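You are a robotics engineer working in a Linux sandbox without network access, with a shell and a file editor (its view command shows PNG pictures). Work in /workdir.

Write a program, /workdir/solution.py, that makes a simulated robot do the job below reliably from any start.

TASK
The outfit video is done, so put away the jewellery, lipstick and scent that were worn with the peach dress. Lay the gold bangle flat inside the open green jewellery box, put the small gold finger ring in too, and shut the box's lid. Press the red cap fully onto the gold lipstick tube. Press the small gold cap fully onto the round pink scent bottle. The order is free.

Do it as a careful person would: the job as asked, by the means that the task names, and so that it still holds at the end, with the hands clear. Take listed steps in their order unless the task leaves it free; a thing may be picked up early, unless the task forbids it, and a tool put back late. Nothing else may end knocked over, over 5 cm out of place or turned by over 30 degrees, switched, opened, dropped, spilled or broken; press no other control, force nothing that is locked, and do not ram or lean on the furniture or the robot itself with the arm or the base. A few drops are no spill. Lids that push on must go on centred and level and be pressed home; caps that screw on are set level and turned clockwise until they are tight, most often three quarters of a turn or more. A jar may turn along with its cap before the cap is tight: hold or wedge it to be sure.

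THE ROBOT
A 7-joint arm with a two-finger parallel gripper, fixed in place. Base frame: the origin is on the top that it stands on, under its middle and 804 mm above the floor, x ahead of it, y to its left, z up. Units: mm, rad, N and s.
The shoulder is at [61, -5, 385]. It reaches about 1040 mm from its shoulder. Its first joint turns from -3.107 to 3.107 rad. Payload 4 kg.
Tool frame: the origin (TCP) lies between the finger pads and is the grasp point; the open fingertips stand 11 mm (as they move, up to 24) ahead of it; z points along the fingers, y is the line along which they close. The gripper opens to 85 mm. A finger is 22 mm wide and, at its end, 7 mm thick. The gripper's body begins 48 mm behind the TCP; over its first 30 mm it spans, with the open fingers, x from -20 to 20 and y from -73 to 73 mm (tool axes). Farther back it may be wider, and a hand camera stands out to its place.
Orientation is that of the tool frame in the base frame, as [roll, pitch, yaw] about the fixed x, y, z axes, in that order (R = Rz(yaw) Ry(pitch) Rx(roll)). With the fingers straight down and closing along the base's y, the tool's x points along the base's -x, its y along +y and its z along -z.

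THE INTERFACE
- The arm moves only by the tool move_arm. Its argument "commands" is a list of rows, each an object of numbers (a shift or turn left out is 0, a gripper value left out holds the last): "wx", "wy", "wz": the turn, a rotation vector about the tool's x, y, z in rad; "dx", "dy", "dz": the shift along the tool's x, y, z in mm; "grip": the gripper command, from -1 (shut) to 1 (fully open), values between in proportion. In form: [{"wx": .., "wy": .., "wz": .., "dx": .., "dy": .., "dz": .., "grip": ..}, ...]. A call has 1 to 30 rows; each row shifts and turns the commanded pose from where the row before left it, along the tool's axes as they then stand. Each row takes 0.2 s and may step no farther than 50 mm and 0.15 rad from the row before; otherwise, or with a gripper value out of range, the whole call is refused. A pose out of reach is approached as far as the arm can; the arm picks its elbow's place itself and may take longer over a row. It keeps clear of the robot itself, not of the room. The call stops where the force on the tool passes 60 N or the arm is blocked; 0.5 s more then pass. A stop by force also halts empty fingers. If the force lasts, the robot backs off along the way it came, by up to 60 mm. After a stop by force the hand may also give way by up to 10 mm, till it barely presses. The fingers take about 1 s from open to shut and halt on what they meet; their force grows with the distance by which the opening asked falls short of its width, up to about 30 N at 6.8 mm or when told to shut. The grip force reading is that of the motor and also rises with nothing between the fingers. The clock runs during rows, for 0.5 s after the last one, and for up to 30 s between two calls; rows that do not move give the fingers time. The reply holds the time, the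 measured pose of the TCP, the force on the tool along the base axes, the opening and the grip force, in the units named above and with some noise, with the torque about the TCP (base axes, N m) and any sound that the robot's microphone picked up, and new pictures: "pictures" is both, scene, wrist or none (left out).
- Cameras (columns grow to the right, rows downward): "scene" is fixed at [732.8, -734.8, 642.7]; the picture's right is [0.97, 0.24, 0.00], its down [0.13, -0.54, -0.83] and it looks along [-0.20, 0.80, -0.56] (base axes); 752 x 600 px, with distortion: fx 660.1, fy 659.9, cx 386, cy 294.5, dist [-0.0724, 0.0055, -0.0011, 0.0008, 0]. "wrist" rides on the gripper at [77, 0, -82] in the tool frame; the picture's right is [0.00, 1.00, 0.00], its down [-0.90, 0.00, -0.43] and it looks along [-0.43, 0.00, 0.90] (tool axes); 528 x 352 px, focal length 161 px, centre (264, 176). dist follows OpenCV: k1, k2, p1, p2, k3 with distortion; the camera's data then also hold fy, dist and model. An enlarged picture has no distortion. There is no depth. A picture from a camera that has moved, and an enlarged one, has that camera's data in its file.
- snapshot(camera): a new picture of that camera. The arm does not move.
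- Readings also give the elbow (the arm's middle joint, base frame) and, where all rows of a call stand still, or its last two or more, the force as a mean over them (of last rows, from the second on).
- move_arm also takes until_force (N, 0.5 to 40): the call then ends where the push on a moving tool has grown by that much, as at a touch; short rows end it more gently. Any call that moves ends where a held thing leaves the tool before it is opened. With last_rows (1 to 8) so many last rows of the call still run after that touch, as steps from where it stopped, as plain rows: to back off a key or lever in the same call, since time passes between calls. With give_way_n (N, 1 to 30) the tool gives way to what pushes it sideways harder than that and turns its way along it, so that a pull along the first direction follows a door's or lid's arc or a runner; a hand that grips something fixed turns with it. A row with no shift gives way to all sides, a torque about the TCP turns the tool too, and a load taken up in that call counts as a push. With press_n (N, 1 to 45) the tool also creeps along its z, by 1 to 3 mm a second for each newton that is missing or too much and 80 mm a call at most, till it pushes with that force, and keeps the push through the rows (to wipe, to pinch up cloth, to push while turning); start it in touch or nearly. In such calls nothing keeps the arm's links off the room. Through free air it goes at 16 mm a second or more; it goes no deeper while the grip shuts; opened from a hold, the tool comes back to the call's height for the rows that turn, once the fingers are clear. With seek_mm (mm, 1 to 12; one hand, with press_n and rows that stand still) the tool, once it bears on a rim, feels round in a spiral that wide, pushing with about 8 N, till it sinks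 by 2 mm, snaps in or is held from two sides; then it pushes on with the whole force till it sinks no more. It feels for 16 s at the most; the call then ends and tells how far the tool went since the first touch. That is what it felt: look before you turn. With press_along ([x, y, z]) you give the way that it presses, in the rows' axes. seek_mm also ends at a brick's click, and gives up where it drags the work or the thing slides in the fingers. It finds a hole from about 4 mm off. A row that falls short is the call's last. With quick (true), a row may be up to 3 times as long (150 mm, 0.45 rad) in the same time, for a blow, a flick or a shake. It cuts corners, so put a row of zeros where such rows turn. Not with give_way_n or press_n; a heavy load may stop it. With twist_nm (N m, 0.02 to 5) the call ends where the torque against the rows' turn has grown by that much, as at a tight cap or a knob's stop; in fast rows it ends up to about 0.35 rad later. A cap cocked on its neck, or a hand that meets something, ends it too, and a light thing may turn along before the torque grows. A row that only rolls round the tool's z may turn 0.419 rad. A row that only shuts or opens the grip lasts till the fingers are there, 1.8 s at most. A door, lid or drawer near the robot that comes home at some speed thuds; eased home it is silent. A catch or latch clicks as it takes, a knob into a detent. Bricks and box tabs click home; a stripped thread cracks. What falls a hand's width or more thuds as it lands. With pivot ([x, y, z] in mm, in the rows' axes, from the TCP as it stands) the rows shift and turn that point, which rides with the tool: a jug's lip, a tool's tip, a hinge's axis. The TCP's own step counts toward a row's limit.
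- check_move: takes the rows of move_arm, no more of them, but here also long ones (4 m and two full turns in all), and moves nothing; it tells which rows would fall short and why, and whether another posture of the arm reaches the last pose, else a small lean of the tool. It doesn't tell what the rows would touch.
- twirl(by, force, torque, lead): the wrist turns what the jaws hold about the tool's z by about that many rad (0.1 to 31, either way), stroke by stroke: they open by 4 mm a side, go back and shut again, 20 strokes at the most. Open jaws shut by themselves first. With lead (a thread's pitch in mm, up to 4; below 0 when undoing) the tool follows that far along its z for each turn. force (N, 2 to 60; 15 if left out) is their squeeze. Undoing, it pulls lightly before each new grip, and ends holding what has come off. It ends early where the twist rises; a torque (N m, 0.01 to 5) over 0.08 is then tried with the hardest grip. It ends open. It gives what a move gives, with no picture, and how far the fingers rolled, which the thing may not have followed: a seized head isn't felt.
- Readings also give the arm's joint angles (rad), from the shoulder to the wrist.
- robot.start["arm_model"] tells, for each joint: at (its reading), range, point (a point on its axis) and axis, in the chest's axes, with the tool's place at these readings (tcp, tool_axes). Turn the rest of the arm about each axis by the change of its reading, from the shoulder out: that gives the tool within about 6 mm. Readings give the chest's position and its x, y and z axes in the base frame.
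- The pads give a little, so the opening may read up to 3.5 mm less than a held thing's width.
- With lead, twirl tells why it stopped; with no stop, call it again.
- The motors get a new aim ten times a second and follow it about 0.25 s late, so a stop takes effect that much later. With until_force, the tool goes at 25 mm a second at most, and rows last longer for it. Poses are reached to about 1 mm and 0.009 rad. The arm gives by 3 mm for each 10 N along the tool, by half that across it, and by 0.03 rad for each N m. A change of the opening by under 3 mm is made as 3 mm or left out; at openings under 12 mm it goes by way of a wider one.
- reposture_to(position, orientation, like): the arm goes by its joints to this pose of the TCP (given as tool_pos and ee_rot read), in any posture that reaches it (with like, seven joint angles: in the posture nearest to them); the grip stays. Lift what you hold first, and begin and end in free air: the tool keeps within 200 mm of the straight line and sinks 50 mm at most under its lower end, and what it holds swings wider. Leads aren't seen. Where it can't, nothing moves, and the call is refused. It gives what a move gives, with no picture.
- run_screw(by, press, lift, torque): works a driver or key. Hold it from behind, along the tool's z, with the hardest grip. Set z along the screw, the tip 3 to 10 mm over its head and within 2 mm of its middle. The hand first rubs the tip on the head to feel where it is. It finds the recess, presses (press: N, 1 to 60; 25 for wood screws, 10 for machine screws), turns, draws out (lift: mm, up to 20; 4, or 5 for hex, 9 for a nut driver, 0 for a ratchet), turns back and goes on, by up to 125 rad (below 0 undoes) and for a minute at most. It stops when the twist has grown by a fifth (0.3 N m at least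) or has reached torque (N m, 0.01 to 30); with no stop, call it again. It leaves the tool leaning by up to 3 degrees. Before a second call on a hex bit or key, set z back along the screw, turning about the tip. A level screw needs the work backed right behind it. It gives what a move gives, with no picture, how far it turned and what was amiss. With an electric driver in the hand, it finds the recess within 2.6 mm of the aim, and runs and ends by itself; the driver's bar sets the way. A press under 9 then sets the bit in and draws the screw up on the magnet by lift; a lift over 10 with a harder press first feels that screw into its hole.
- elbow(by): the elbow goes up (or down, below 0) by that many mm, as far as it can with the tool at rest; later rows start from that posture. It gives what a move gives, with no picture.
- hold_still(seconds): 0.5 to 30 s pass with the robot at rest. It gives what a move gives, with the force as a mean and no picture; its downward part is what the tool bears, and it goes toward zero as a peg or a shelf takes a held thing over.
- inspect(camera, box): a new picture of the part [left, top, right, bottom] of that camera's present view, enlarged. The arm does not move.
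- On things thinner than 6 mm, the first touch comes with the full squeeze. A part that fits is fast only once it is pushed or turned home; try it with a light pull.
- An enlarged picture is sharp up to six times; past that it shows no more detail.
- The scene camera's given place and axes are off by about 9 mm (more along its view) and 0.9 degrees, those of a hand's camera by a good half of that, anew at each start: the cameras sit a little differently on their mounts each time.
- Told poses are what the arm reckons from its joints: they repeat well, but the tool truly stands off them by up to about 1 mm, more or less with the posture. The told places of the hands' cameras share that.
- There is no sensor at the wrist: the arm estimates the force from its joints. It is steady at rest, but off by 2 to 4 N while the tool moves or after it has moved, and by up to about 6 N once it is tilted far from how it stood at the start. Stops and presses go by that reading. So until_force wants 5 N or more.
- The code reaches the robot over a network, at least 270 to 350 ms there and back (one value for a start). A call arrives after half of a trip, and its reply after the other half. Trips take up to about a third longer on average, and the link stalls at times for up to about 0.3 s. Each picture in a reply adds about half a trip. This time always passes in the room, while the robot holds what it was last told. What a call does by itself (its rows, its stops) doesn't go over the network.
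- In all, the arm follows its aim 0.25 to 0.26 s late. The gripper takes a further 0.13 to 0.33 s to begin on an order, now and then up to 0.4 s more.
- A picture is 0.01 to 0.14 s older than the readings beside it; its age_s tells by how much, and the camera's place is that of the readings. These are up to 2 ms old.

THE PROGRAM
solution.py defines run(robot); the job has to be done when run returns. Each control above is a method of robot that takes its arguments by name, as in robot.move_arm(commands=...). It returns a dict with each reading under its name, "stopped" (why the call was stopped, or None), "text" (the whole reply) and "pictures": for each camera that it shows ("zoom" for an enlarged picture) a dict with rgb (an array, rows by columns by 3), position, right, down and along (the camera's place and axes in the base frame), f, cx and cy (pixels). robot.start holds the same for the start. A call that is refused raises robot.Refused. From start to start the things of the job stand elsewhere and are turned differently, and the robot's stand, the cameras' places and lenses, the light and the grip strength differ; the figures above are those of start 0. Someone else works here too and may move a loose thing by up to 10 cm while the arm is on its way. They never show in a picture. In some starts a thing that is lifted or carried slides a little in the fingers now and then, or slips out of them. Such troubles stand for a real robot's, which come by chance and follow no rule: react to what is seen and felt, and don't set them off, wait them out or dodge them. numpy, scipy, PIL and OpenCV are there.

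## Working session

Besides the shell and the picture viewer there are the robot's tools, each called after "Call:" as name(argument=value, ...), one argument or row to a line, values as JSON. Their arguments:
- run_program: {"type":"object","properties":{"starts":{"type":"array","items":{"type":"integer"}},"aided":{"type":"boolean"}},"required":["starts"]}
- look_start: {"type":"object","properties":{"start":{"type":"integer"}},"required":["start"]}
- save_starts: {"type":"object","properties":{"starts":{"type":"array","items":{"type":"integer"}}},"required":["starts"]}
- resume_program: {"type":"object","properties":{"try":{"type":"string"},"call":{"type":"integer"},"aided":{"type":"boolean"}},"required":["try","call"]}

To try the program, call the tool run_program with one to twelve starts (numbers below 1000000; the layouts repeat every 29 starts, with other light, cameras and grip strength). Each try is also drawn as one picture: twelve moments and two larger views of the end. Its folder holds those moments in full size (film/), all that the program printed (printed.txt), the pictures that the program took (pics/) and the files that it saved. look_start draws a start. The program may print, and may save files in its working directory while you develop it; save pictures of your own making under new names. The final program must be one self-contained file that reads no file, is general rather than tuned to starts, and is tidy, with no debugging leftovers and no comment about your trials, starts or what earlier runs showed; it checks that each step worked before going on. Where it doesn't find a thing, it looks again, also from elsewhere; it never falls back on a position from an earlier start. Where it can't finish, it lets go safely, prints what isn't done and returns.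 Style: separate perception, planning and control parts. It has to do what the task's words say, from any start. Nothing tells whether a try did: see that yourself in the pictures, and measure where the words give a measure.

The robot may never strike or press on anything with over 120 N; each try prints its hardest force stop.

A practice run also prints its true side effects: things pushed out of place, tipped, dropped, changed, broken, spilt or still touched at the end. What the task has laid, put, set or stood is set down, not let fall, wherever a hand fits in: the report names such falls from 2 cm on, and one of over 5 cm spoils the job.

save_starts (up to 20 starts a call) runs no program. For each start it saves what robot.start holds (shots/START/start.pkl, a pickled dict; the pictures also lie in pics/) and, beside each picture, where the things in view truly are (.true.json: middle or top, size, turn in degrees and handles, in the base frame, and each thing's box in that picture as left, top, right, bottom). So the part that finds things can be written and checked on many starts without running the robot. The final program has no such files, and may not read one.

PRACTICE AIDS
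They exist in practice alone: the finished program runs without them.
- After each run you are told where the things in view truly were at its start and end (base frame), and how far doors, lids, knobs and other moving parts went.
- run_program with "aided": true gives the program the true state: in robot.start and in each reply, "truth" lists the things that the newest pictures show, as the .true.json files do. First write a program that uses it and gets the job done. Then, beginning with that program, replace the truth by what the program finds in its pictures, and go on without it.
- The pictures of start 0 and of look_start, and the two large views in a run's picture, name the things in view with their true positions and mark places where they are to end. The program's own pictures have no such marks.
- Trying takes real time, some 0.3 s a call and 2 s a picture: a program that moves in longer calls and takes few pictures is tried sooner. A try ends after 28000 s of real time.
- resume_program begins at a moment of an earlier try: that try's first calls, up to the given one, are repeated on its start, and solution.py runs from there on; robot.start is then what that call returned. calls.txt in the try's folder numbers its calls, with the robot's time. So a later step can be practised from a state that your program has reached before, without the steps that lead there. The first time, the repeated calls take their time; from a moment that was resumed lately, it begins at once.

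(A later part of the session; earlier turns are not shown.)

```bash
cd /workdir && cat src/f_control.py src/g_job.py dev/debug.py dev/build.sh
```

```text
# ======================================================================================
# Control
# ======================================================================================

TOUCH = 7.0               # the least push that the arm's force reading tells from its own errors
PRESS_LIMIT = 38.0


class Arm:
    """Moves the tool. Every move is reckoned from the pose last measured."""

    def __init__(self, robot):
        self.robot = robot
        self.reading = robot.start

    @property
    def pose(self):
        return tool_pose(self.reading)

    @property
    def twist(self):
        """The hand's twist, counted past a half turn the way that the wrist is wound."""
        joints = self.reading["joint angles"]
        wound = joints[4] + joints[6]
        twist = twist_of(self.pose)
        return twist - 2 * np.pi * np.sign(twist) if abs(twist) > 2 and twist * wound < 0 else twist

    @property
    def opening(self):
        return self.reading["grip_width"]

    @property
    def push(self):
        """The force with which things push the tool up."""
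        return self.reading["ft_force"][2]

    @property
    def sound(self):
        return str(self.reading.get("heard") or "")

    def follow(self, poses, step=45.0, **options):
        """Go through the poses in turn; tells why the arm stopped early, or None."""
        rows, last = [], self.pose
        for pose in poses:
            for point in between(last, pose, step):
                shift, swing = last.local(point.p), Rotation.from_matrix(last.R.T @ point.R).as_rotvec()
                rows.append(dict(zip(("dx", "dy", "dz", "wx", "wy", "wz"), map(float, (*shift, *swing)))))
                last = point
        for first in range(0, len(rows), 30):
            self.reading = self.robot.move_arm(commands=rows[first:first + 30], **options)
            if self.reading["stopped"]:
                return self.reading["stopped"]
        return None

    def go(self, poses, step=45.0):
        """Go through poses in free air."""
        stopped = self.follow(poses, step)
        if not stopped and np.linalg.norm(self.pose.p - poses[-1].p) > 3:
            stopped = self.follow(poses[-1:], step)
        if stopped:
            raise Setback(f"the arm stopped: {stopped}")
        if np.linalg.norm(self.pose.p - poses[-1].p) > 12:
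            raise Setback("the arm fell short")

    def settle(self, goal, tolerance, tries=5):
        """Correct the tool's place until it is level with the goal to within the tolerance."""
        for _ in range(tries):
            if flat_distance(self.pose.p, goal.p) < tolerance and abs(self.pose.p[2] - goal.p[2]) < 1.2 \
                    and angle_between(self.pose.R, goal.R) < 0.012:
                break
            self.go([goal])

    def feel(self, goal, step=5.0):
        """Go toward a pose until something is touched; tells whether it was."""
        return self.follow([goal], step, until_force=TOUCH) is not None

    def grip(self, opening):
        self.reading = self.robot.move_arm(commands=[{"grip": float(np.clip(opening / 42.5 - 1, -1, 1))}])

    def step_down(self, line, depth):
        """Move the aim down by `depth`, and sideways back onto the upright line through a pose."""
        pose = self.pose
        shift = np.append(np.clip(line.p[:2] - pose.p[:2], -1.5, 1.5), -depth)
        return self.follow([Pose(pose.p + shift, line.R)])

    def press(self, line, rim, home):
        """Lower a held cap along an upright line; `rim` and `home` are the tool's heights at those places.

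        Tells how it ended: "home", "rim" where the cap caught on the rim, or "stuck".
        """
        idle = self.push
        for _ in range(45):
            z, force = self.pose.p[2], self.push - idle
            if "snap" in self.sound:
                return "home"
            if force > TOUCH and z > rim - 3:
                return "rim"
            if force > PRESS_LIMIT or z < home - 5:
                break
            if self.step_down(line, 1.6 if z > rim - 3 or z < home + 4 else 3.0):
                break
        return "stuck"


# ======================================================================================
# The job
# ======================================================================================

ATTEMPTS = 5
SEARCH_PLACES = [(520, -0.1), (400, 0.7), (760, -0.3), (330, 1.4), (780, 0.4), (300, -0.2), (620, 1.0)]


class Job:
    """Knows where the things are and what the hand holds, and does the steps."""

    def __init__(self, robot):
        self.arm = Arm(robot)
        self.cameras = Cameras(robot)
        self.table = 0.0
        self.things = {}      # those that the hand camera has confirmed
        self.hints = {}       # where the scene camera suggests them
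        self.clutter = {}     # round each thing
        self.last_view = {}
        self.held = None      # the thing in the hand, in the hand camera's frame
        self.origin = None    # where it was picked up

    # ---- what is known ----

    def others(self, *names):
        return [thing for name, thing in self.things.items() if name not in names]

    def room(self, *without, near=None):
        return Room.among(self.table, self.others(*without), self.clutter.get(near, ()))

    @property
    def grip(self):
        """The tool's pose in the frame of the held thing."""
        return (self.cameras.seat @ self.held.pose).inverse()

    @property
    def body(self):
        if self.held:
            return carried_body(self.held.name, self.grip)
        return hand_points(round(self.arm.opening))

    # ---- moving and looking ----

    def travel(self, goal):
        self.arm.go(plan_route(self.arm.pose, self.arm.twist, goal, self.body, self.room()))

    def views_of(self, thing, distance, shifts, **wishes):
        room = self.room(*{thing.name} - {BOX})
        point = thing.pose.apply(UP * (60 if thing.name == BOX else thing.height * 0.7))
        return plan_views(point, distance, shifts, self.cameras.seat, self.body, room, **wishes)

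    def close_up(self, thing, margin):
        points = thing.points()
        middle = (points.min(0) + points.max(0)) / 2
        return self.cameras.close_up(self.arm.pose, middle, np.linalg.norm(points - middle, axis=1).max() + margin)

    def guesses(self, name):
        known = self.things.get(name)
        return guesses_for(name, self.table, known.lid if known else LID_OPEN)

    def examine(self, name, view, allowed=within_reach):
        """Look closely at a view's candidates for a thing, and note the first that proves to be it."""
        others = self.others(name)
        for candidate in candidates(view, self.guesses(name), others, allowed):
            close = self.close_up(candidate, 15)
            thing = confirm([close], candidate, others, 6, 2)
            if thing:
                self.things[name], self.last_view[name] = thing, close
                hand = self.arm.pose.apply(self.body)
                self.clutter[name] = clutter_in(view, self.table, self.things.values(), hand)
                return thing
        return None

    def look_round(self, hint, sides):
        """Look for a thing near a place, from up to so many sides."""
        tried = []
        for _ in range(sides):
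            self.travel(self.views_of(hint, 420 if hint.name == BOX else 330, [0], avoid=tried)[0])
            view = self.close_up(hint, 130)
            tried.append(view.pose.p)
            thing = self.examine(hint.name, view, lambda point, margin: flat_distance(point, hint.middle) < 170 + margin)
            if thing:
                return thing
        return None

    def locate(self, name):
        """Find a thing: where it was, where the scene camera shows it, or else all over the table."""
        hints = [self.things[name]] if name in self.things else self.hints.pop(name, [])[:1]
        thing = hints and self.look_round(hints[0], 2)
        if not thing:
            for hint in candidates(self.cameras.overview("scene"), self.guesses(name), [])[:2]:
                thing = thing or self.look_round(hint, 1)
        for distance, angle in SEARCH_PLACES:
            if not thing:
                place = Thing(RING, level(SHOULDER * [1, 1, 0] + distance * bearing(angle) + UP * self.table))
                self.travel(self.views_of(place, 400, [0])[0])
                thing = self.examine(name, self.cameras.overview("wrist"))
        if not thing:
            self.things.pop(name, None)
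            raise Setback(f"the {name} is not to be seen")
        return thing

    def measure(self, name, like):
        """Place a thing exactly, from two points of view near the orientation `like`."""
        thing, views = self.things[name], []
        for pose in self.views_of(thing, 270 if name == BOX else 185, [-35, 35], like=like):
            self.travel(pose)
            views.append(self.close_up(thing, 12))
        thing = confirm(views, thing, self.others(name), 8, 3)
        if not thing:
            raise Setback(f"the {name} is not where it was")
        self.things[name] = thing
        return thing

    def calibrate(self):
        """Measure how the hand camera sits and how high the table is, by viewing one thing from all round."""
        plans = [(name, calibration_poses(self.things[name].middle, self.cameras.seat, self.room()))
                 for name in (RING, BANGLE, GOLD_CAP, RED_CAP) if name in self.things]
        for name, poses in sorted(plans, key=lambda plan: -len(plan[1])):
            thing, sightings = self.things[name], []
            for pose in poses:
                self.travel(pose)
                view = self.close_up(thing, 28)
                seen = confirm([view], thing, [], 28, 15)
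                if seen:
                    sightings.append((view, view.project(seen.middle)))
            if len(sightings) < 6:
                continue
            mount, middle, misses = solve_mount(sightings, thing.middle)
            if np.sum(misses < 0.6) >= max(6, 0.7 * len(misses)):
                self.cameras.mount, self.table = mount, middle[2] - thing.height / 2
                for other, view in self.last_view.items():
                    old = self.things[other]
                    place = view.placed(view.pose @ mount).at_height(view.project(old.middle), self.table + old.height / 2)
                    self.things[other] = old.shifted(place - old.middle)
                return
        raise Setback("the hand camera could not be calibrated")

    def get_bearings(self):
        self.hints = survey(self.cameras.overview("scene"), self.table)
        self.arm.grip(30)
        for name in SHAPES:
            try:
                self.locate(name)
            except Setback as setback:
                print(f"Looking round: {setback}.")
        self.calibrate()

    # ---- handling ----

    def check_grip(self):
        """Make sure that the thing is still held, and note how it lies between the fingers."""
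        name, seat = self.held.name, self.cameras.seat
        if self.arm.opening < HOLDS[name].width - 3.8:
            raise Setback(f"the {name} is not in the hand")
        thing = replace(self.held, pose=seat @ self.held.pose)
        view = self.close_up(replace(thing, pose=self.arm.pose @ thing.pose), 10)
        result = fit([view.placed(seat)], thing, (2, 1, 2, 0.01, 0.05, 0.01), 4)
        if result.support > 0.4:
            self.held = replace(thing, pose=seat.inverse() @ result.thing.pose)
        return view

    def pick(self, name, spots, base):
        """Take a thing in a grip that lets it be put at the spots, which lie on the thing `base`."""
        hold, thing = HOLDS[name], self.locate(name)
        visit = plan_transfer(thing, self.room(name, near=name), spots, self.room(name, *{base} - {BOX}, near=base))
        self.arm.grip(hold.opening)
        measured = self.measure(name, visit.pose.R)
        visit = visit.shifted(measured.middle - thing.middle)
        del self.things[name]
        try:
            self.travel(visit.hover)
            self.arm.settle(visit.hover, 1.0)
            view = self.close_up(measured, 10)
            if not confirm([view], measured, self.others(), 3, 0):
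                raise Setback(f"the {name} is not where it was")
            on_table = name not in SOCKETS
            touched = self.arm.feel(visit.pose.shifted(UP * -4 * on_table))
            if touched and self.arm.pose.p[2] > visit.pose.p[2] + 2.5 - (fingertip(hold.width) - fingertip(hold.opening)):
                raise Setback(f"the fingers met something above the {name}")
            if on_table:
                self.arm.follow([self.arm.pose.shifted(UP * (1.5 + fingertip(hold.width) - fingertip(hold.opening)))])
            else:
                self.arm.settle(visit.pose, 1.0, 2)
            self.arm.grip(0)
            if abs(self.arm.opening - hold.width) > 3.8:
                self.arm.grip(hold.opening)
                raise Setback(f"the fingers did not close on the {name}")
        except Setback:
            self.things[name] = measured
            raise
        camera = self.close_up(measured, 10).pose
        self.held, self.origin = replace(measured, pose=camera.inverse() @ measured.pose), measured
        self.check_grip()
        self.arm.go([visit.hover], 20)

    def set_down(self, visit):
        """Lower the held thing until it is borne, let go and draw back."""
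        self.travel(visit.hover)
        self.arm.settle(visit.hover, 1.0)
        touched = self.arm.feel(visit.pose.shifted(UP * -6))
        if not touched or self.arm.pose.p[2] > visit.pose.p[2] + 10:
            self.arm.go([visit.hover], 20)
            raise Setback(f"the {self.held.name} did not come down where it should")
        self.arm.follow([self.arm.pose.shifted(UP * 2)])
        self.let_go()
        self.arm.go([visit.hover], 20)

    def let_go(self):
        name = self.held.name
        self.things[name] = replace(self.held, pose=self.arm.pose @ self.cameras.seat @ self.held.pose)
        self.held = None
        self.arm.grip(release_opening(name))

    # ---- the steps ----

    def stow(self, name):
        """Lay the bangle or the ring in the box."""
        if not self.held:
            self.pick(name, floor_spots(name, self.things.get(BOX) or self.locate(BOX)), BOX)
        else:
            self.locate(BOX)
        box = self.measure(BOX, self.placing(floor_spots(name, self.things[BOX])).pose.R)
        self.check_grip()
        self.set_down(self.placing(floor_spots(name, box)))
        laid = self.things[name]
        self.things[name] = Thing(name, level([*laid.pose.p[:2], box.pose.p[2] + BOX_FLOOR]))
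        if not lies_in(self.measure(name, self.arm.pose.R), box):
            raise Setback(f"the {name} does not lie flat in the box")

    def placing(self, spots, base=None):
        name = self.held.name
        _, visit = plan_placing(name, self.grip, spots, self.room(base, near=base))
        if visit is None:
            raise Setback(f"the {name} cannot be put in its place with this grip")
        return visit

    def shut_lid(self):
        box = self.locate(BOX)
        if box.lid > 0.05:
            self.arm.grip(KNOB_WIDTH + 16)
            box = self.measure(BOX, plan_closing(box, self.room(BOX))[0].R)
            above, first, *arc = plan_closing(box, self.room(BOX))
            self.travel(above)
            self.arm.settle(above, 0.7)
            if self.arm.feel(first):
                raise Setback("the fingers met the lid")
            self.arm.settle(first, 0.7, 2)
            self.arm.grip(0)
            if abs(self.arm.opening - KNOB_WIDTH) > 4.5:
                self.arm.grip(KNOB_WIDTH + 16)
                raise Setback("the fingers did not close on the knob")
            self.arm.follow(arc[:-2], 5)
            self.arm.feel(arc[-1].shifted(UP * -3), 3)
            self.things[BOX] = replace(box, lid=0.0)
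            self.arm.grip(KNOB_WIDTH + 16)
            self.arm.go([self.arm.pose.shifted(UP * 50)], 20)
            box = self.measure(BOX, self.arm.pose.R)
        if box.lid > 0.05:
            raise Setback("the lid is not shut")

    def cap(self, name):
        """Press a cap onto the thing that it belongs to."""
        socket = SOCKETS[name]

        def seat_on(base):
            return [(0, base.pose.shifted(UP * socket.home))]

        if not self.held:
            self.pick(name, seat_on(self.things.get(socket.base) or self.locate(socket.base)), socket.base)
        else:
            self.locate(socket.base)
        base = self.measure(socket.base, self.placing(seat_on(self.things[socket.base]), socket.base).pose.R)
        self.check_grip()
        visit = self.placing(seat_on(base), socket.base)
        self.travel(visit.hover)
        view = self.check_grip()
        mouth = view.pose.apply(self.held.pose.p)
        home = self.arm.pose.shifted(base.pose.apply(UP * socket.home) - mouth)
        rim = home.p[2] + socket.rim - socket.home
        for offset in [(0, 0), (0.7, 0), (-0.7, 0), (0, 0.7), (0, -0.7)]:
            line = home.shifted(turn(UP * heading_of(home.R)) @ [*offset, 0])
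            self.arm.settle(line.shifted(UP * (rim + 4 - line.p[2])), 0.35)
            outcome = self.arm.press(line, rim, home.p[2])
            if outcome != "rim":
                break
            self.arm.go([self.arm.pose.shifted(UP * 8)])
        else:
            self.arm.go([visit.hover], 20)
            raise Setback(f"the {name} catches on the rim")
        self.arm.follow([self.arm.pose.shifted(UP * 0.3 * max(0, self.arm.push - 3))])
        self.let_go()
        self.arm.go([self.arm.pose.shifted(UP * 45)], 20)
        if outcome != "home":
            raise Setback(f"the {name} did not snap on")

    def recover(self):
        """After a setback: note a thing that has left the hand, and get the hand clear."""
        if self.held and self.arm.opening < HOLDS[self.held.name].width - 3.8:
            name, place = self.held.name, self.arm.pose.p
            self.things[name], self.held = Thing(name, level([*place[:2], self.table])), None
        lowest = self.arm.pose.apply(self.body)[:, 2].min()
        self.arm.follow([self.arm.pose.shifted(UP * max(0, self.table + CLUTTER_HEIGHT - lowest))], 20)

    def attempt(self, step, *arguments):
        """Do a step, retrying after setbacks; tells whether it got done."""
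        for _ in range(ATTEMPTS):
            try:
                step(*arguments)
                return True
            except Setback as setback:
                print(f"Setback: {setback}.")
                self.recover()
        return False


def run(robot):
    job = Job(robot)
    job.attempt(job.get_bearings)
    done = {"the ring is not in the box": job.attempt(job.stow, RING),
            "the bangle is not in the box": job.attempt(job.stow, BANGLE),
            "the lid is not shut": job.attempt(job.shut_lid),
            "the lipstick is not capped": job.attempt(job.cap, RED_CAP),
            "the scent is not capped": job.attempt(job.cap, GOLD_CAP)}
    left = [what for what, succeeded in done.items() if not succeeded]
    print("Not done: " + "; ".join(left) + "." if left else "All done.")


# ---------------- dev only ----------------
import time as _time, traceback as _tb, pickle as _pk
_T0=_time.process_time()
_STATE={'n':0,'truth':{}}
_TN={BANGLE:'bangle',RING:'ring',BOX:'jewellery box',LIPSTICK:'red lipstick',RED_CAP:'red lipstick cap',BOTTLE:'rose scent bottle',GOLD_CAP:'rose scent cap'}
_LOG=open('log.txt','w')
def _log(*a): _LOG.write(' '.join(str(x) for x in a)+'\n'); _LOG.flush()
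np.set_printoptions(precision=2,suppress=True,linewidth=200)
class _Spy:
    def __init__(s,r): s.r=r; s.start=r.start; s.Refused=r.Refused
    def __getattr__(s,k):
        f=getattr(s.r,k)
        def g(**kw):
            r=f(**kw); _STATE['n']+=1
            for t in r.get('truth') or []:
                if 'centre' in t: _STATE['truth'][t['name']]=(t,_STATE['n'])
            if k=='move_arm':
                c=kw['commands']; _log('   #%d'%_STATE['n'],'t',r['time'],'rows',len(c),'g=%.2f'%c[0]['grip'] if 'grip' in c[0] else '', 'F' if 'until_force' in kw else '',r['tool_pos'],r['ee_rot'],'f',r['ft_force'],'w',r['grip_width'],'q',np.round(r['joint angles'],1)[[3,4,5,6]],r.get('heard') or '',(r['stopped'] or '')[:200])
            return r
        return g
def _err(t):
    e=_STATE['truth'].get(_TN[t.name])
    if not e or e[1]<_STATE['n']-1: return ''
    c=np.array(e[0]['centre']); m=t.pose.apply(UP*25) if t.name==BOX else t.middle
    return 'ERR %s tilt %s'%(m-c,e[0].get('tilt'))
def _overlay(view,t,tag):
    im=view.rgb.copy(); o=trace(view,t,2.5,())
    if o:
        px=view.project(t.points()); pts=px[o.ends[:,0]]*(1-o.along[:,None])+px[o.ends[:,1]]*o.along[:,None]
        for p,s in zip(pts[::2],o.seen[::2]): cv2.circle(im,tuple(np.round(p*16).astype(int).tolist()),8,(0,255,0) if s else (0,0,255),-1,cv2.LINE_AA,4)
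    cv2.imwrite('o%03d_%s.jpg'%(_STATE['n'],tag.replace(' ','')),im[:,:,::-1])
_fit=fit
def fit(views,thing,*a,**k):
    r=_fit(views,thing,*a,**k); inhand=np.linalg.norm(views[-1].pose.p)<130
    _log('   #%d fit'%_STATE['n'],thing.name,len(views),'sup %.2f'%r.support,r.thing.pose.p,'moved',r.thing.middle-thing.middle,'rot',np.degrees(Rotation.from_matrix(r.thing.pose.R@thing.pose.R.T).as_rotvec()),'lid %.1f'%np.degrees(r.thing.lid) if thing.name==BOX else '','INHAND' if inhand else _err(r.thing))
    _overlay(views[-1],r.thing,thing.name); return r
_detect=detect
def detect(view,colours,guesses,*a,**k):
    r=_detect(view,colours,guesses,*a,**k); _log('   #%d detect'%_STATE['n'],guesses[0].name,[(round(s,2),t.middle.round().tolist()) for s,t in r]); return r
_sm=solve_mount
def solve_mount(*a):
    r=_sm(*a); _log('mount',r[0].p,np.degrees(Rotation.from_matrix(r[0].R).as_rotvec()),r[1],r[2]); return r
def _wrap(cls,name):
    f=getattr(cls,name)
    def g(self,*a,**k):
        _log('>',name,*[x for x in a if isinstance(x,str)],'#%d cpu %.0f'%(_STATE['n'],_time.process_time()-_T0))
        try: r=f(self,*a,**k)
        except Setback as e: _log('<',name,'SETBACK',e); raise
        if isinstance(r,str): _log('<',name,r)
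        return r
    setattr(cls,name,g)
for _n in ['locate','measure','calibrate','pick','set_down','stow','shut_lid','cap','recover']: _wrap(Job,_n)
_wrap(Arm,'press')
def _wrapf(name):
    f=globals()[name]
    def g(*a,**k):
        r=f(*a,**k); v=r[1] if isinstance(r,tuple) else r
        if v is not None: _log('   plan',name,v.pose.p,'twist %.2f tilt %.0f span %.0f'%(twist_of(v.pose),np.degrees(np.arccos(-v.pose.R[2,2])),np.linalg.norm(wrist_of(v.pose)-SHOULDER)),'cost %.2f'%r[0] if isinstance(r,tuple) else '')
        return r
    globals()[name]=g
_wrapf('plan_transfer'); _wrapf('plan_placing')
_run=run
def run(robot):
    try: _run(_Spy(robot))
    except Exception: _log(_tb.format_exc()); print(_tb.format_exc()[-600:])
    _log('END #%d cpu %.0f'%(_STATE['n'],_time.process_time()-_T0))
#!/bin/bash
cd /workdir; cat src/[a-z]_*.py > solution.py; [ "$1" = final ] || cat dev/debug.py >> solution.py; python -m pyflakes solution.py 2>/dev/null; python -c "import ast;ast.parse(open('solution.py').read())"; wc -l solution.py
```

```bash
cd /workdir; ls runs/009_start0 | head -20; wc -l runs/009_start0/log.txt; cat runs/009_start0/printed.txt; grep -v "t [0-9.]* rows" runs/009_start0/log.txt | cut -c1-220 | head -150
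```

```text
calls.txt
film
film.png
log.txt
o009_jewellerybox.jpg
o012_scentbottle.jpg
o015_scentbottle.jpg
o022_scentbottle.jpg
o038_scentbottle.jpg
o045_scentbottle.jpg
o052_scentbottle.jpg
o065_lipstick.jpg
o068_redcap.jpg
o071_bangle.jpg
o074_goldcap.jpg
o077_ring.jpg
o079_ring.jpg
o081_ring.jpg
o083_ring.jpg
o085_ring.jpg
606 runs/009_start0/log.txt
Looking round: the scent bottle is not to be seen.
Setback: the arm stopped: stopped in row 3: the held thing left the tool; the commanded pose is now the measured one.
Setback: the fingers did not close on the ring.
Setback: the fingers did not close on the ring.
Setback: the fingers did not close on the ring.
Setback: the fingers did not close on the ring.
Setback: the arm stopped: stopped in row 19: the held thing left the tool; the commanded pose is now the measured one.
Setback: the arm fell short.
Setback: the arm fell short.
Setback: the arm fell short.
Setback: the arm fell short.
Setback: the arm fell short.
Setback: the scent bottle is not to be seen.
Setback: the scent bottle is not to be seen.
Setback: the scent bottle is not to be seen.
Setback: the scent bottle is not to be seen.
Setback: the scent bottle is not to be seen.
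Not done: the ring is not in the box; the lid is not shut; the scent is not capped.
   #4 detect jewellery box [(0.82, [506.0, 89.0, 37.0])]
   #4 detect scent bottle [(0.83, [798.0, -158.0, 33.0]), (0.22, [352.0, 219.0, 33.0])]
   #4 detect lipstick [(0.76, [327.0, 279.0, 31.0]), (0.52, [841.0, -236.0, 31.0]), (0.33, [838.0, -248.0, 31.0])]
   #4 detect red cap [(0.76, [318.0, 203.0, 20.0])]
   #4 detect bangle [(0.84, [689.0, -231.0, 3.0])]
   #4 detect gold cap [(0.92, [842.0, -232.0, 10.0]), (0.31, [637.0, -28.0, 10.0])]
   #4 detect ring [(0.76, [636.0, -20.0, 2.0])]
> locate jewellery box #5 cpu 11
   #8 detect jewellery box [(0.9, [503.0, 98.0, 37.0])]
   #9 fit jewellery box 1 sup 0.81 [498.67  97.83  -4.93] moved [-3.42  0.02 -4.93] rot [0.   0.   0.12] lid 100.9 ERR [-4.33  1.83 -0.93] tilt 0
> locate scent bottle #9 cpu 12
   #11 detect scent bottle [(0.62, [797.0, -155.0, 33.0])]
   #12 fit scent bottle 1 sup 0.46 [ 797.07 -155.04    0.72] moved [-0.08  0.19  0.72] rot [0. 0. 0.]  ERR [-0.93  2.96  2.92] tilt 0
   #14 detect scent bottle [(0.66, [796.0, -158.0, 33.0])]
   #15 fit scent bottle 1 sup 0.39 [ 795.52 -157.99    0.2 ] moved [0.07 0.37 0.2 ] rot [0. 0. 0.]  ERR [-2.48  0.01  2.4 ] tilt 0
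   #19 detect scent bottle [(0.83, [798.0, -158.0, 33.0])]
   #21 detect scent bottle [(0.62, [798.0, -156.0, 33.0])]
   #22 fit scent bottle 1 sup 0.46 [ 797.03 -155.26    0.76] moved [-0.03  0.13  0.76] rot [0. 0. 0.]  ERR [-0.97  2.74  2.96] tilt 0
   #27 detect scent bottle [(0.24, [357.0, 255.0, 33.0])]
   #32 detect scent bottle [(0.22, [342.0, 298.0, 33.0]), (0.19, [313.0, 202.0, 33.0])]
   #37 detect scent bottle [(0.6, [797.0, -154.0, 33.0])]
   #38 fit scent bottle 1 sup 0.48 [ 796.41 -154.79    0.76] moved [0.04 0.17 0.76] rot [0. 0. 0.]  ERR [-1.59  3.21  2.96] tilt 0
   #44 detect scent bottle [(0.69, [797.0, -151.0, 33.0]), (0.18, [790.0, 29.0, 33.0]), (0.17, [319.0, 223.0, 33.0])]
   #45 fit scent bottle 1 sup 0.44 [ 796.3  -149.29   -0.18] moved [-0.24 -0.46 -0.18] rot [0. 0. 0.]  ERR [-1.7   8.71  2.02] tilt 0
   #51 detect scent bottle [(0.79, [800.0, -155.0, 33.0]), (0.19, [1052.0, -202.0, 33.0])]
   #52 fit scent bottle 1 sup 0.43 [ 800.57 -156.04   -0.91] moved [ 0.41 -0.61 -0.91] rot [0. 0. 0.]  ERR [2.57 1.96 1.29] tilt 0
   #57 detect scent bottle [(0.25, [338.0, 249.0, 33.0]), (0.2, [315.0, 218.0, 33.0])]
   #62 detect scent bottle []
< locate SETBACK the scent bottle is not to be seen
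> locate lipstick #62 cpu 13
   #64 detect lipstick [(0.61, [319.0, 289.0, 31.0]), (0.23, [331.0, 386.0, 31.0]), (0.18, [281.0, 437.0, 31.0])]
   #65 fit lipstick 1 sup 0.96 [319.24 289.05  -2.23] moved [-0.58 -0.41 -2.23] rot [0. 0. 0.]  ERR [-1.76  1.05  0.57] tilt 0
> locate red cap #65 cpu 13
   #67 detect red cap [(0.58, [311.0, 214.0, 20.0])]
   #68 fit red cap 1 sup 0.99 [309.12 212.87  -2.58] moved [-0.95 -0.71 -2.58] rot [0. 0. 0.]  ERR [-1.88  0.87  1.02] tilt 0
> locate bangle #68 cpu 13
   #70 detect bangle [(0.7, [686.0, -227.0, 3.0])]
   #71 fit bangle 1 sup 0.94 [ 686.84 -227.91   -3.16] moved [ 1.07 -0.41 -3.16] rot [0. 0. 0.]  ERR [-0.16  3.09  0.64] tilt 0
> locate gold cap #71 cpu 13
   #73 detect gold cap [(0.83, [840.0, -231.0, 10.0]), (0.48, [811.0, -146.0, 10.0])]
   #74 fit gold cap 1 sup 0.99 [ 840.55 -231.     -0.9 ] moved [ 0.35 -0.   -0.9 ] rot [0. 0. 0.]  ERR [-0.45  2.    2.35] tilt 0
> locate ring #74 cpu 13
   #76 detect ring [(0.59, [632.0, -15.0, 2.0])]
   #77 fit ring 1 sup 0.99 [631.96 -14.99  -1.98] moved [ 0.68 -0.06 -1.98] rot [0. 0. 0.]  ERR [-2.04  2.01  1.92] tilt 0
> calibrate #77 cpu 13
   #79 fit ring 1 sup 0.99 [635.89 -16.47  -2.77] moved [-0.01  0.04 -0.79] rot [0. 0. 0.]  ERR [1.89 0.53 1.13] tilt 0
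   #81 fit ring 1 sup 0.96 [637.48 -15.56  -3.91] moved [-0.07  0.3  -1.92] rot [0. 0. 0.]  ERR [ 3.48  1.44 -0.01] tilt 0
   #83 fit ring 1 sup 0.97 [632.02 -13.93  -3.7 ] moved [-0.35 -0.14 -1.72] rot [0. 0. 0.]  ERR [-1.98  3.07  0.2 ] tilt 0
   #85 fit ring 1 sup 0.99 [631.17 -19.09  -4.14] moved [ 0.03 -0.18 -2.16] rot [0. 0. 0.]  ERR [-2.83 -2.09 -0.24] tilt 0
   #87 fit ring 1 sup 0.98 [631.92 -17.81  -2.48] moved [-0.01 -0.13 -0.5 ] rot [0. 0. 0.]  ERR [-2.08 -0.81  1.42] tilt 0
   #89 fit ring 1 sup 0.99 [633.7  -15.2   -2.37] moved [-0.27 -0.16 -0.38] rot [0. 0. 0.]  ERR [-0.3   1.8   1.53] tilt 0
   #91 fit ring 1 sup 0.99 [634.69 -14.7   -4.4 ] moved [ 0.24 -0.83 -2.42] rot [0. 0. 0.]  ERR [ 0.69  2.3  -0.5 ] tilt 0
   #93 fit ring 1 sup 1.00 [632.89 -13.83  -3.47] moved [ 0.24  0.5  -1.48] rot [0. 0. 0.]  ERR [-1.11  3.17  0.43] tilt 0
   #95 fit ring 1 sup 0.99 [632.95 -14.9   -4.  ] moved [ 0.36  0.11 -2.02] rot [0. 0. 0.]  ERR [-1.05  2.1  -0.1 ] tilt 0
   #97 fit ring 1 sup 1.00 [633.9  -14.22  -3.26] moved [-0.09  0.02 -1.28] rot [0. 0. 0.]  ERR [-0.1   2.78  0.64] tilt 0
   #99 fit ring 1 sup 0.99 [635.28 -15.12  -4.42] moved [ 0.28 -0.6  -2.44] rot [0. 0. 0.]  ERR [ 1.28  1.88 -0.52] tilt 0
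   #101 fit ring 1 sup 1.00 [631.29 -15.96  -4.53] moved [ 0.44  0.34 -2.55] rot [0. 0. 0.]  ERR [-2.71  1.04 -0.63] tilt 0
mount [0.69 1.61 2.45] [0.59 0.11 0.62] [633.9  -17.    -1.93] [0.16 0.3  0.11 0.17 0.16 0.22 0.26 0.13 0.18 0.02 0.33 0.32]
> stow ring #101 cpu 14
> pick ring jewellery box #101 cpu 14
> locate ring #101 cpu 14
   #103 detect ring [(0.59, [634.0, -18.0, -2.0])]
   #104 fit ring 1 sup 0.99 [634.21 -17.13  -4.9 ] moved [ 0.45 -0.23 -1.07] rot [0. 0. 0.]  ERR [ 0.21 -0.13 -1.  ] tilt 0
   plan plan_placing [499.26  90.44  26.18] twist -2.30 tilt 0 span 451 cost 1.11
   plan plan_placing [495.9   84.59  27.48] twist -2.35 tilt 8 span 476 cost 2.38
   plan plan_placing [502.45  96.38  27.48] twist -1.96 tilt 8 span 438 cost 0.57
   plan plan_placing [502.25  95.66  28.29] twist -1.86 tilt 16 span 425 cost 0.58
   plan plan_transfer [634.21 -17.13  19.11] twist 0.55 tilt 0 span 577 
> measure ring #105 cpu 15
   #109 fit ring 2 sup 0.98 [634.02 -16.98  -3.57] moved [ 0.42 -0.04  1.33] rot [0. 0. 0.]  ERR [0.02 0.02 0.33] tilt 0
   #113 fit ring 1 sup 0.97 [634.07 -16.55  -3.57] moved [-0.03 -0.13  0.  ] rot [0. 0. 0.]  ERR [0.07 0.45 0.33] tilt 0
   #118 fit ring 1 sup 0.88 [ 0.82 -0.17 24.96] moved [2.71 0.53 1.33] rot [ 0.31 -1.27 -0.37]  INHAND
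   plan plan_placing [496.91  86.37  27.1 ] twist -2.30 tilt 1 span 453 cost 1.42
> measure jewellery box #119 cpu 15
< measure SETBACK the arm stopped: stopped in row 3: the held thing left the tool; the commanded pose is now the measured one
< stow SETBACK the arm stopped: stopped in row 3: the held thing left the tool; the commanded pose is now the measured one
> recover #120 cpu 15
> stow ring #121 cpu 15
> pick ring jewellery box #121 cpu 15
> locate ring #121 cpu 15
   #123 detect ring [(0.57, [629.0, -9.0, -2.0]), (0.2, [684.0, 18.0, -2.0]), (0.19, [627.0, 75.0, -2.0])]
   #124 fit ring 1 sup 1.00 [628.1   -8.38  -4.71] moved [-0.54  0.08 -0.88] rot [0. 0. 0.]  ERR [ 0.1  -0.38 -0.81] tilt 0
   plan plan_placing [499.26  90.44  26.18] twist -2.30 tilt 0 span 451 cost 1.11
   plan plan_placing [495.9   84.59  27.48] twist -2.35 tilt 8 span 476 cost 2.38
   plan plan_placing [502.45  96.38  27.48] twist -1.96 tilt 8 span 438 cost 0.57
   plan plan_placing [502.25  95.66  28.29] twist -1.86 tilt 16 span 425 cost 0.58
   plan plan_transfer [627.45  -8.76  20.6 ] twist 0.50 tilt 8 span 608 
> measure ring #125 cpu 16
   #129 fit ring 2 sup 1.00 [628.14  -8.24  -4.88] moved [-0.16  0.05 -0.18] rot [0. 0. 0.]  ERR [ 0.14 -0.24 -0.98] tilt 0
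   #131 fit ring 1 sup 0.99 [627.73  -8.58  -4.88] moved [-0.09 -0.16  0.  ] rot [0. 0. 0.]  ERR [-0.27 -0.58 -0.98] tilt 0
< pick SETBACK the fingers did not close on the ring
< stow SETBACK the fingers did not close on the ring
> recover #135 cpu 16
> stow ring #136 cpu 16
> pick ring jewellery box #136 cpu 16
> locate ring #136 cpu 16
   #138 detect ring [(0.59, [626.0, -6.0, -2.0]), (0.21, [684.0, 20.0, -2.0]), (0.2, [626.0, 78.0, -2.0])]
   #139 fit ring 1 sup 1.00 [625.31  -6.25  -4.61] moved [-0.34  0.05 -0.78] rot [0. 0. 0.]  ERR [ 0.31 -0.25 -0.71] tilt 0
   plan plan_placing [499.26  90.44  26.18] twist -2.30 tilt 0 span 451 cost 1.11
   plan plan_placing [495.9   84.59  27.48] twist -2.35 tilt 8 span 476 cost 2.38
   plan plan_placing [502.45  96.38  27.48] twist -1.96 tilt 8 span 438 cost 0.57
   plan plan_placing [502.25  95.66  28.29] twist -1.86 tilt 16 span 425 cost 0.58
   plan plan_transfer [625.31  -6.25  19.4 ] twist 0.53 tilt 0 span 568 
> measure ring #140 cpu 16
   #144 fit ring 2 sup 0.98 [625.54  -6.07  -3.66] moved [ 0.33 -0.01  0.95] rot [0. 0. 0.]  ERR [ 0.54 -0.07  0.24] tilt 0
   #146 fit ring 1 sup 0.97 [625.77  -5.84  -3.66] moved [-0.   -0.07  0.  ] rot [0. 0. 0.]  ERR [0.77 0.16 0.24] tilt 0
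< pick SETBACK the fingers did not close on the ring
< stow SETBACK the fingers did not close on the ring
> recover #150 cpu 16
> stow ring #151 cpu 16
> pick ring jewellery box #151 cpu 16
> locate ring #151 cpu 16
   #153 detect ring [(0.59, [628.0, -9.0, -2.0]), (0.22, [683.0, 21.0, -2.0]), (0.21, [625.0, 79.0, -2.0])]
   #154 fit ring 1 sup 0.99 [627.13  -8.94  -4.76] moved [-0.4  -0.14 -0.92] rot [0. 0. 0.]  ERR [ 0.13  0.06 -0.86] tilt 0
   plan plan_placing [499.26  90.44  26.18] twist -2.30 tilt 0 span 451 cost 1.11
   plan plan_placing [495.9   84.59  27.48] twist -2.35 tilt 8 span 476 cost 2.38
   plan plan_placing [502.45  96.38  27.48] twist -1.96 tilt 8 span 438 cost 0.57
   plan plan_placing [502.25  95.66  28.29] twist -1.86 tilt 16 span 425 cost 0.58
   plan plan_transfer [627.13  -8.94  19.26] twist 0.54 tilt 0 span 570 
> measure ring #155 cpu 17
   #159 fit ring 2 sup 1.00 [627.46  -8.56  -3.73] moved [ 0.35 -0.09  1.03] rot [0. 0. 0.]  ERR [0.46 0.44 0.17] tilt 0
   #162 fit ring 1 sup 1.00 [627.7   -8.35  -3.73] moved [-0.13 -0.17  0.  ] rot [0. 0. 0.]  ERR [0.7  0.65 0.17] tilt 0
< pick SETBACK the fingers did not close on the ring
< stow SETBACK the fingers did not close on the ring
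> recover #166 cpu 17
> stow ring #167 cpu 17
> pick ring jewellery box #167 cpu 17
> locate ring #167 cpu 17
   #169 detect ring [(0.58, [629.0, -9.0, -2.0]), (0.21, [683.0, 21.0, -2.0]), (0.2, [625.0, 78.0, -2.0])]
   #170 fit ring 1 sup 1.00 [627.86  -9.66  -4.79] moved [-0.33 -0.2  -0.95] rot [0. 0. 0.]  ERR [-0.14 -0.66 -0.89] tilt 0
   plan plan_placing [499.26  90.44  26.18] twist -2.30 tilt 0 span 451 cost 1.11
   plan plan_placing [495.9   84.59  27.48] twist -2.35 tilt 8 span 476 cost 2.38
   plan plan_placing [502.45  96.38  27.48] twist -1.96 tilt 8 span 438 cost 0.57
   plan plan_placing [502.25  95.66  28.29] twist -1.86 tilt 16 span 425 cost 0.58
   plan plan_transfer [627.86  -9.66  19.23] twist 0.28 tilt 0 span 571 
> measure ring #171 cpu 17
   #175 fit ring 2 sup 0.99 [627.99  -9.36  -4.53] moved [-0.24  0.01  0.26] rot [0. 0. 0.]  ERR [-0.01 -0.36 -0.63] tilt 0
   #178 fit ring 1 sup 1.00 [627.77  -9.53  -4.53] moved [-0.06 -0.12  0.  ] rot [0. 0. 0.]  ERR [-0.23 -0.53 -0.63] tilt 0
< pick SETBACK the fingers did not close on the ring
< stow SETBACK the fingers did not close on the ring
> recover #182 cpu 18
> stow bangle #183 cpu 18
> pick bangle jewellery box #183 cpu 18
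> locate bangle #183 cpu 18
   #185 detect bangle [(0.73, [688.0, -231.0, -1.0])]
   #186 fit bangle 1 sup 0.92 [ 687.71 -230.64   -4.23] moved [ 0.17 -0.02 -0.4 ] rot [0. 0. 0.]  ERR [ 0.71  0.36 -0.43] tilt 0
   plan plan_placing [486.74  94.95  26.3 ] twist -2.05 tilt 0 span 440 cost 1.01
   plan plan_placing [509.46  81.89  26.3 ] twist -2.53 tilt 0 span 460 cost 1.34
   plan plan_placing [482.45  92.33  27.6 ] twist -1.88 tilt 8 span 446 cost 2.22
   plan plan_placing [512.15  74.91  27.6 ] twist -2.57 tilt 8 span 497 cost 3.04
```

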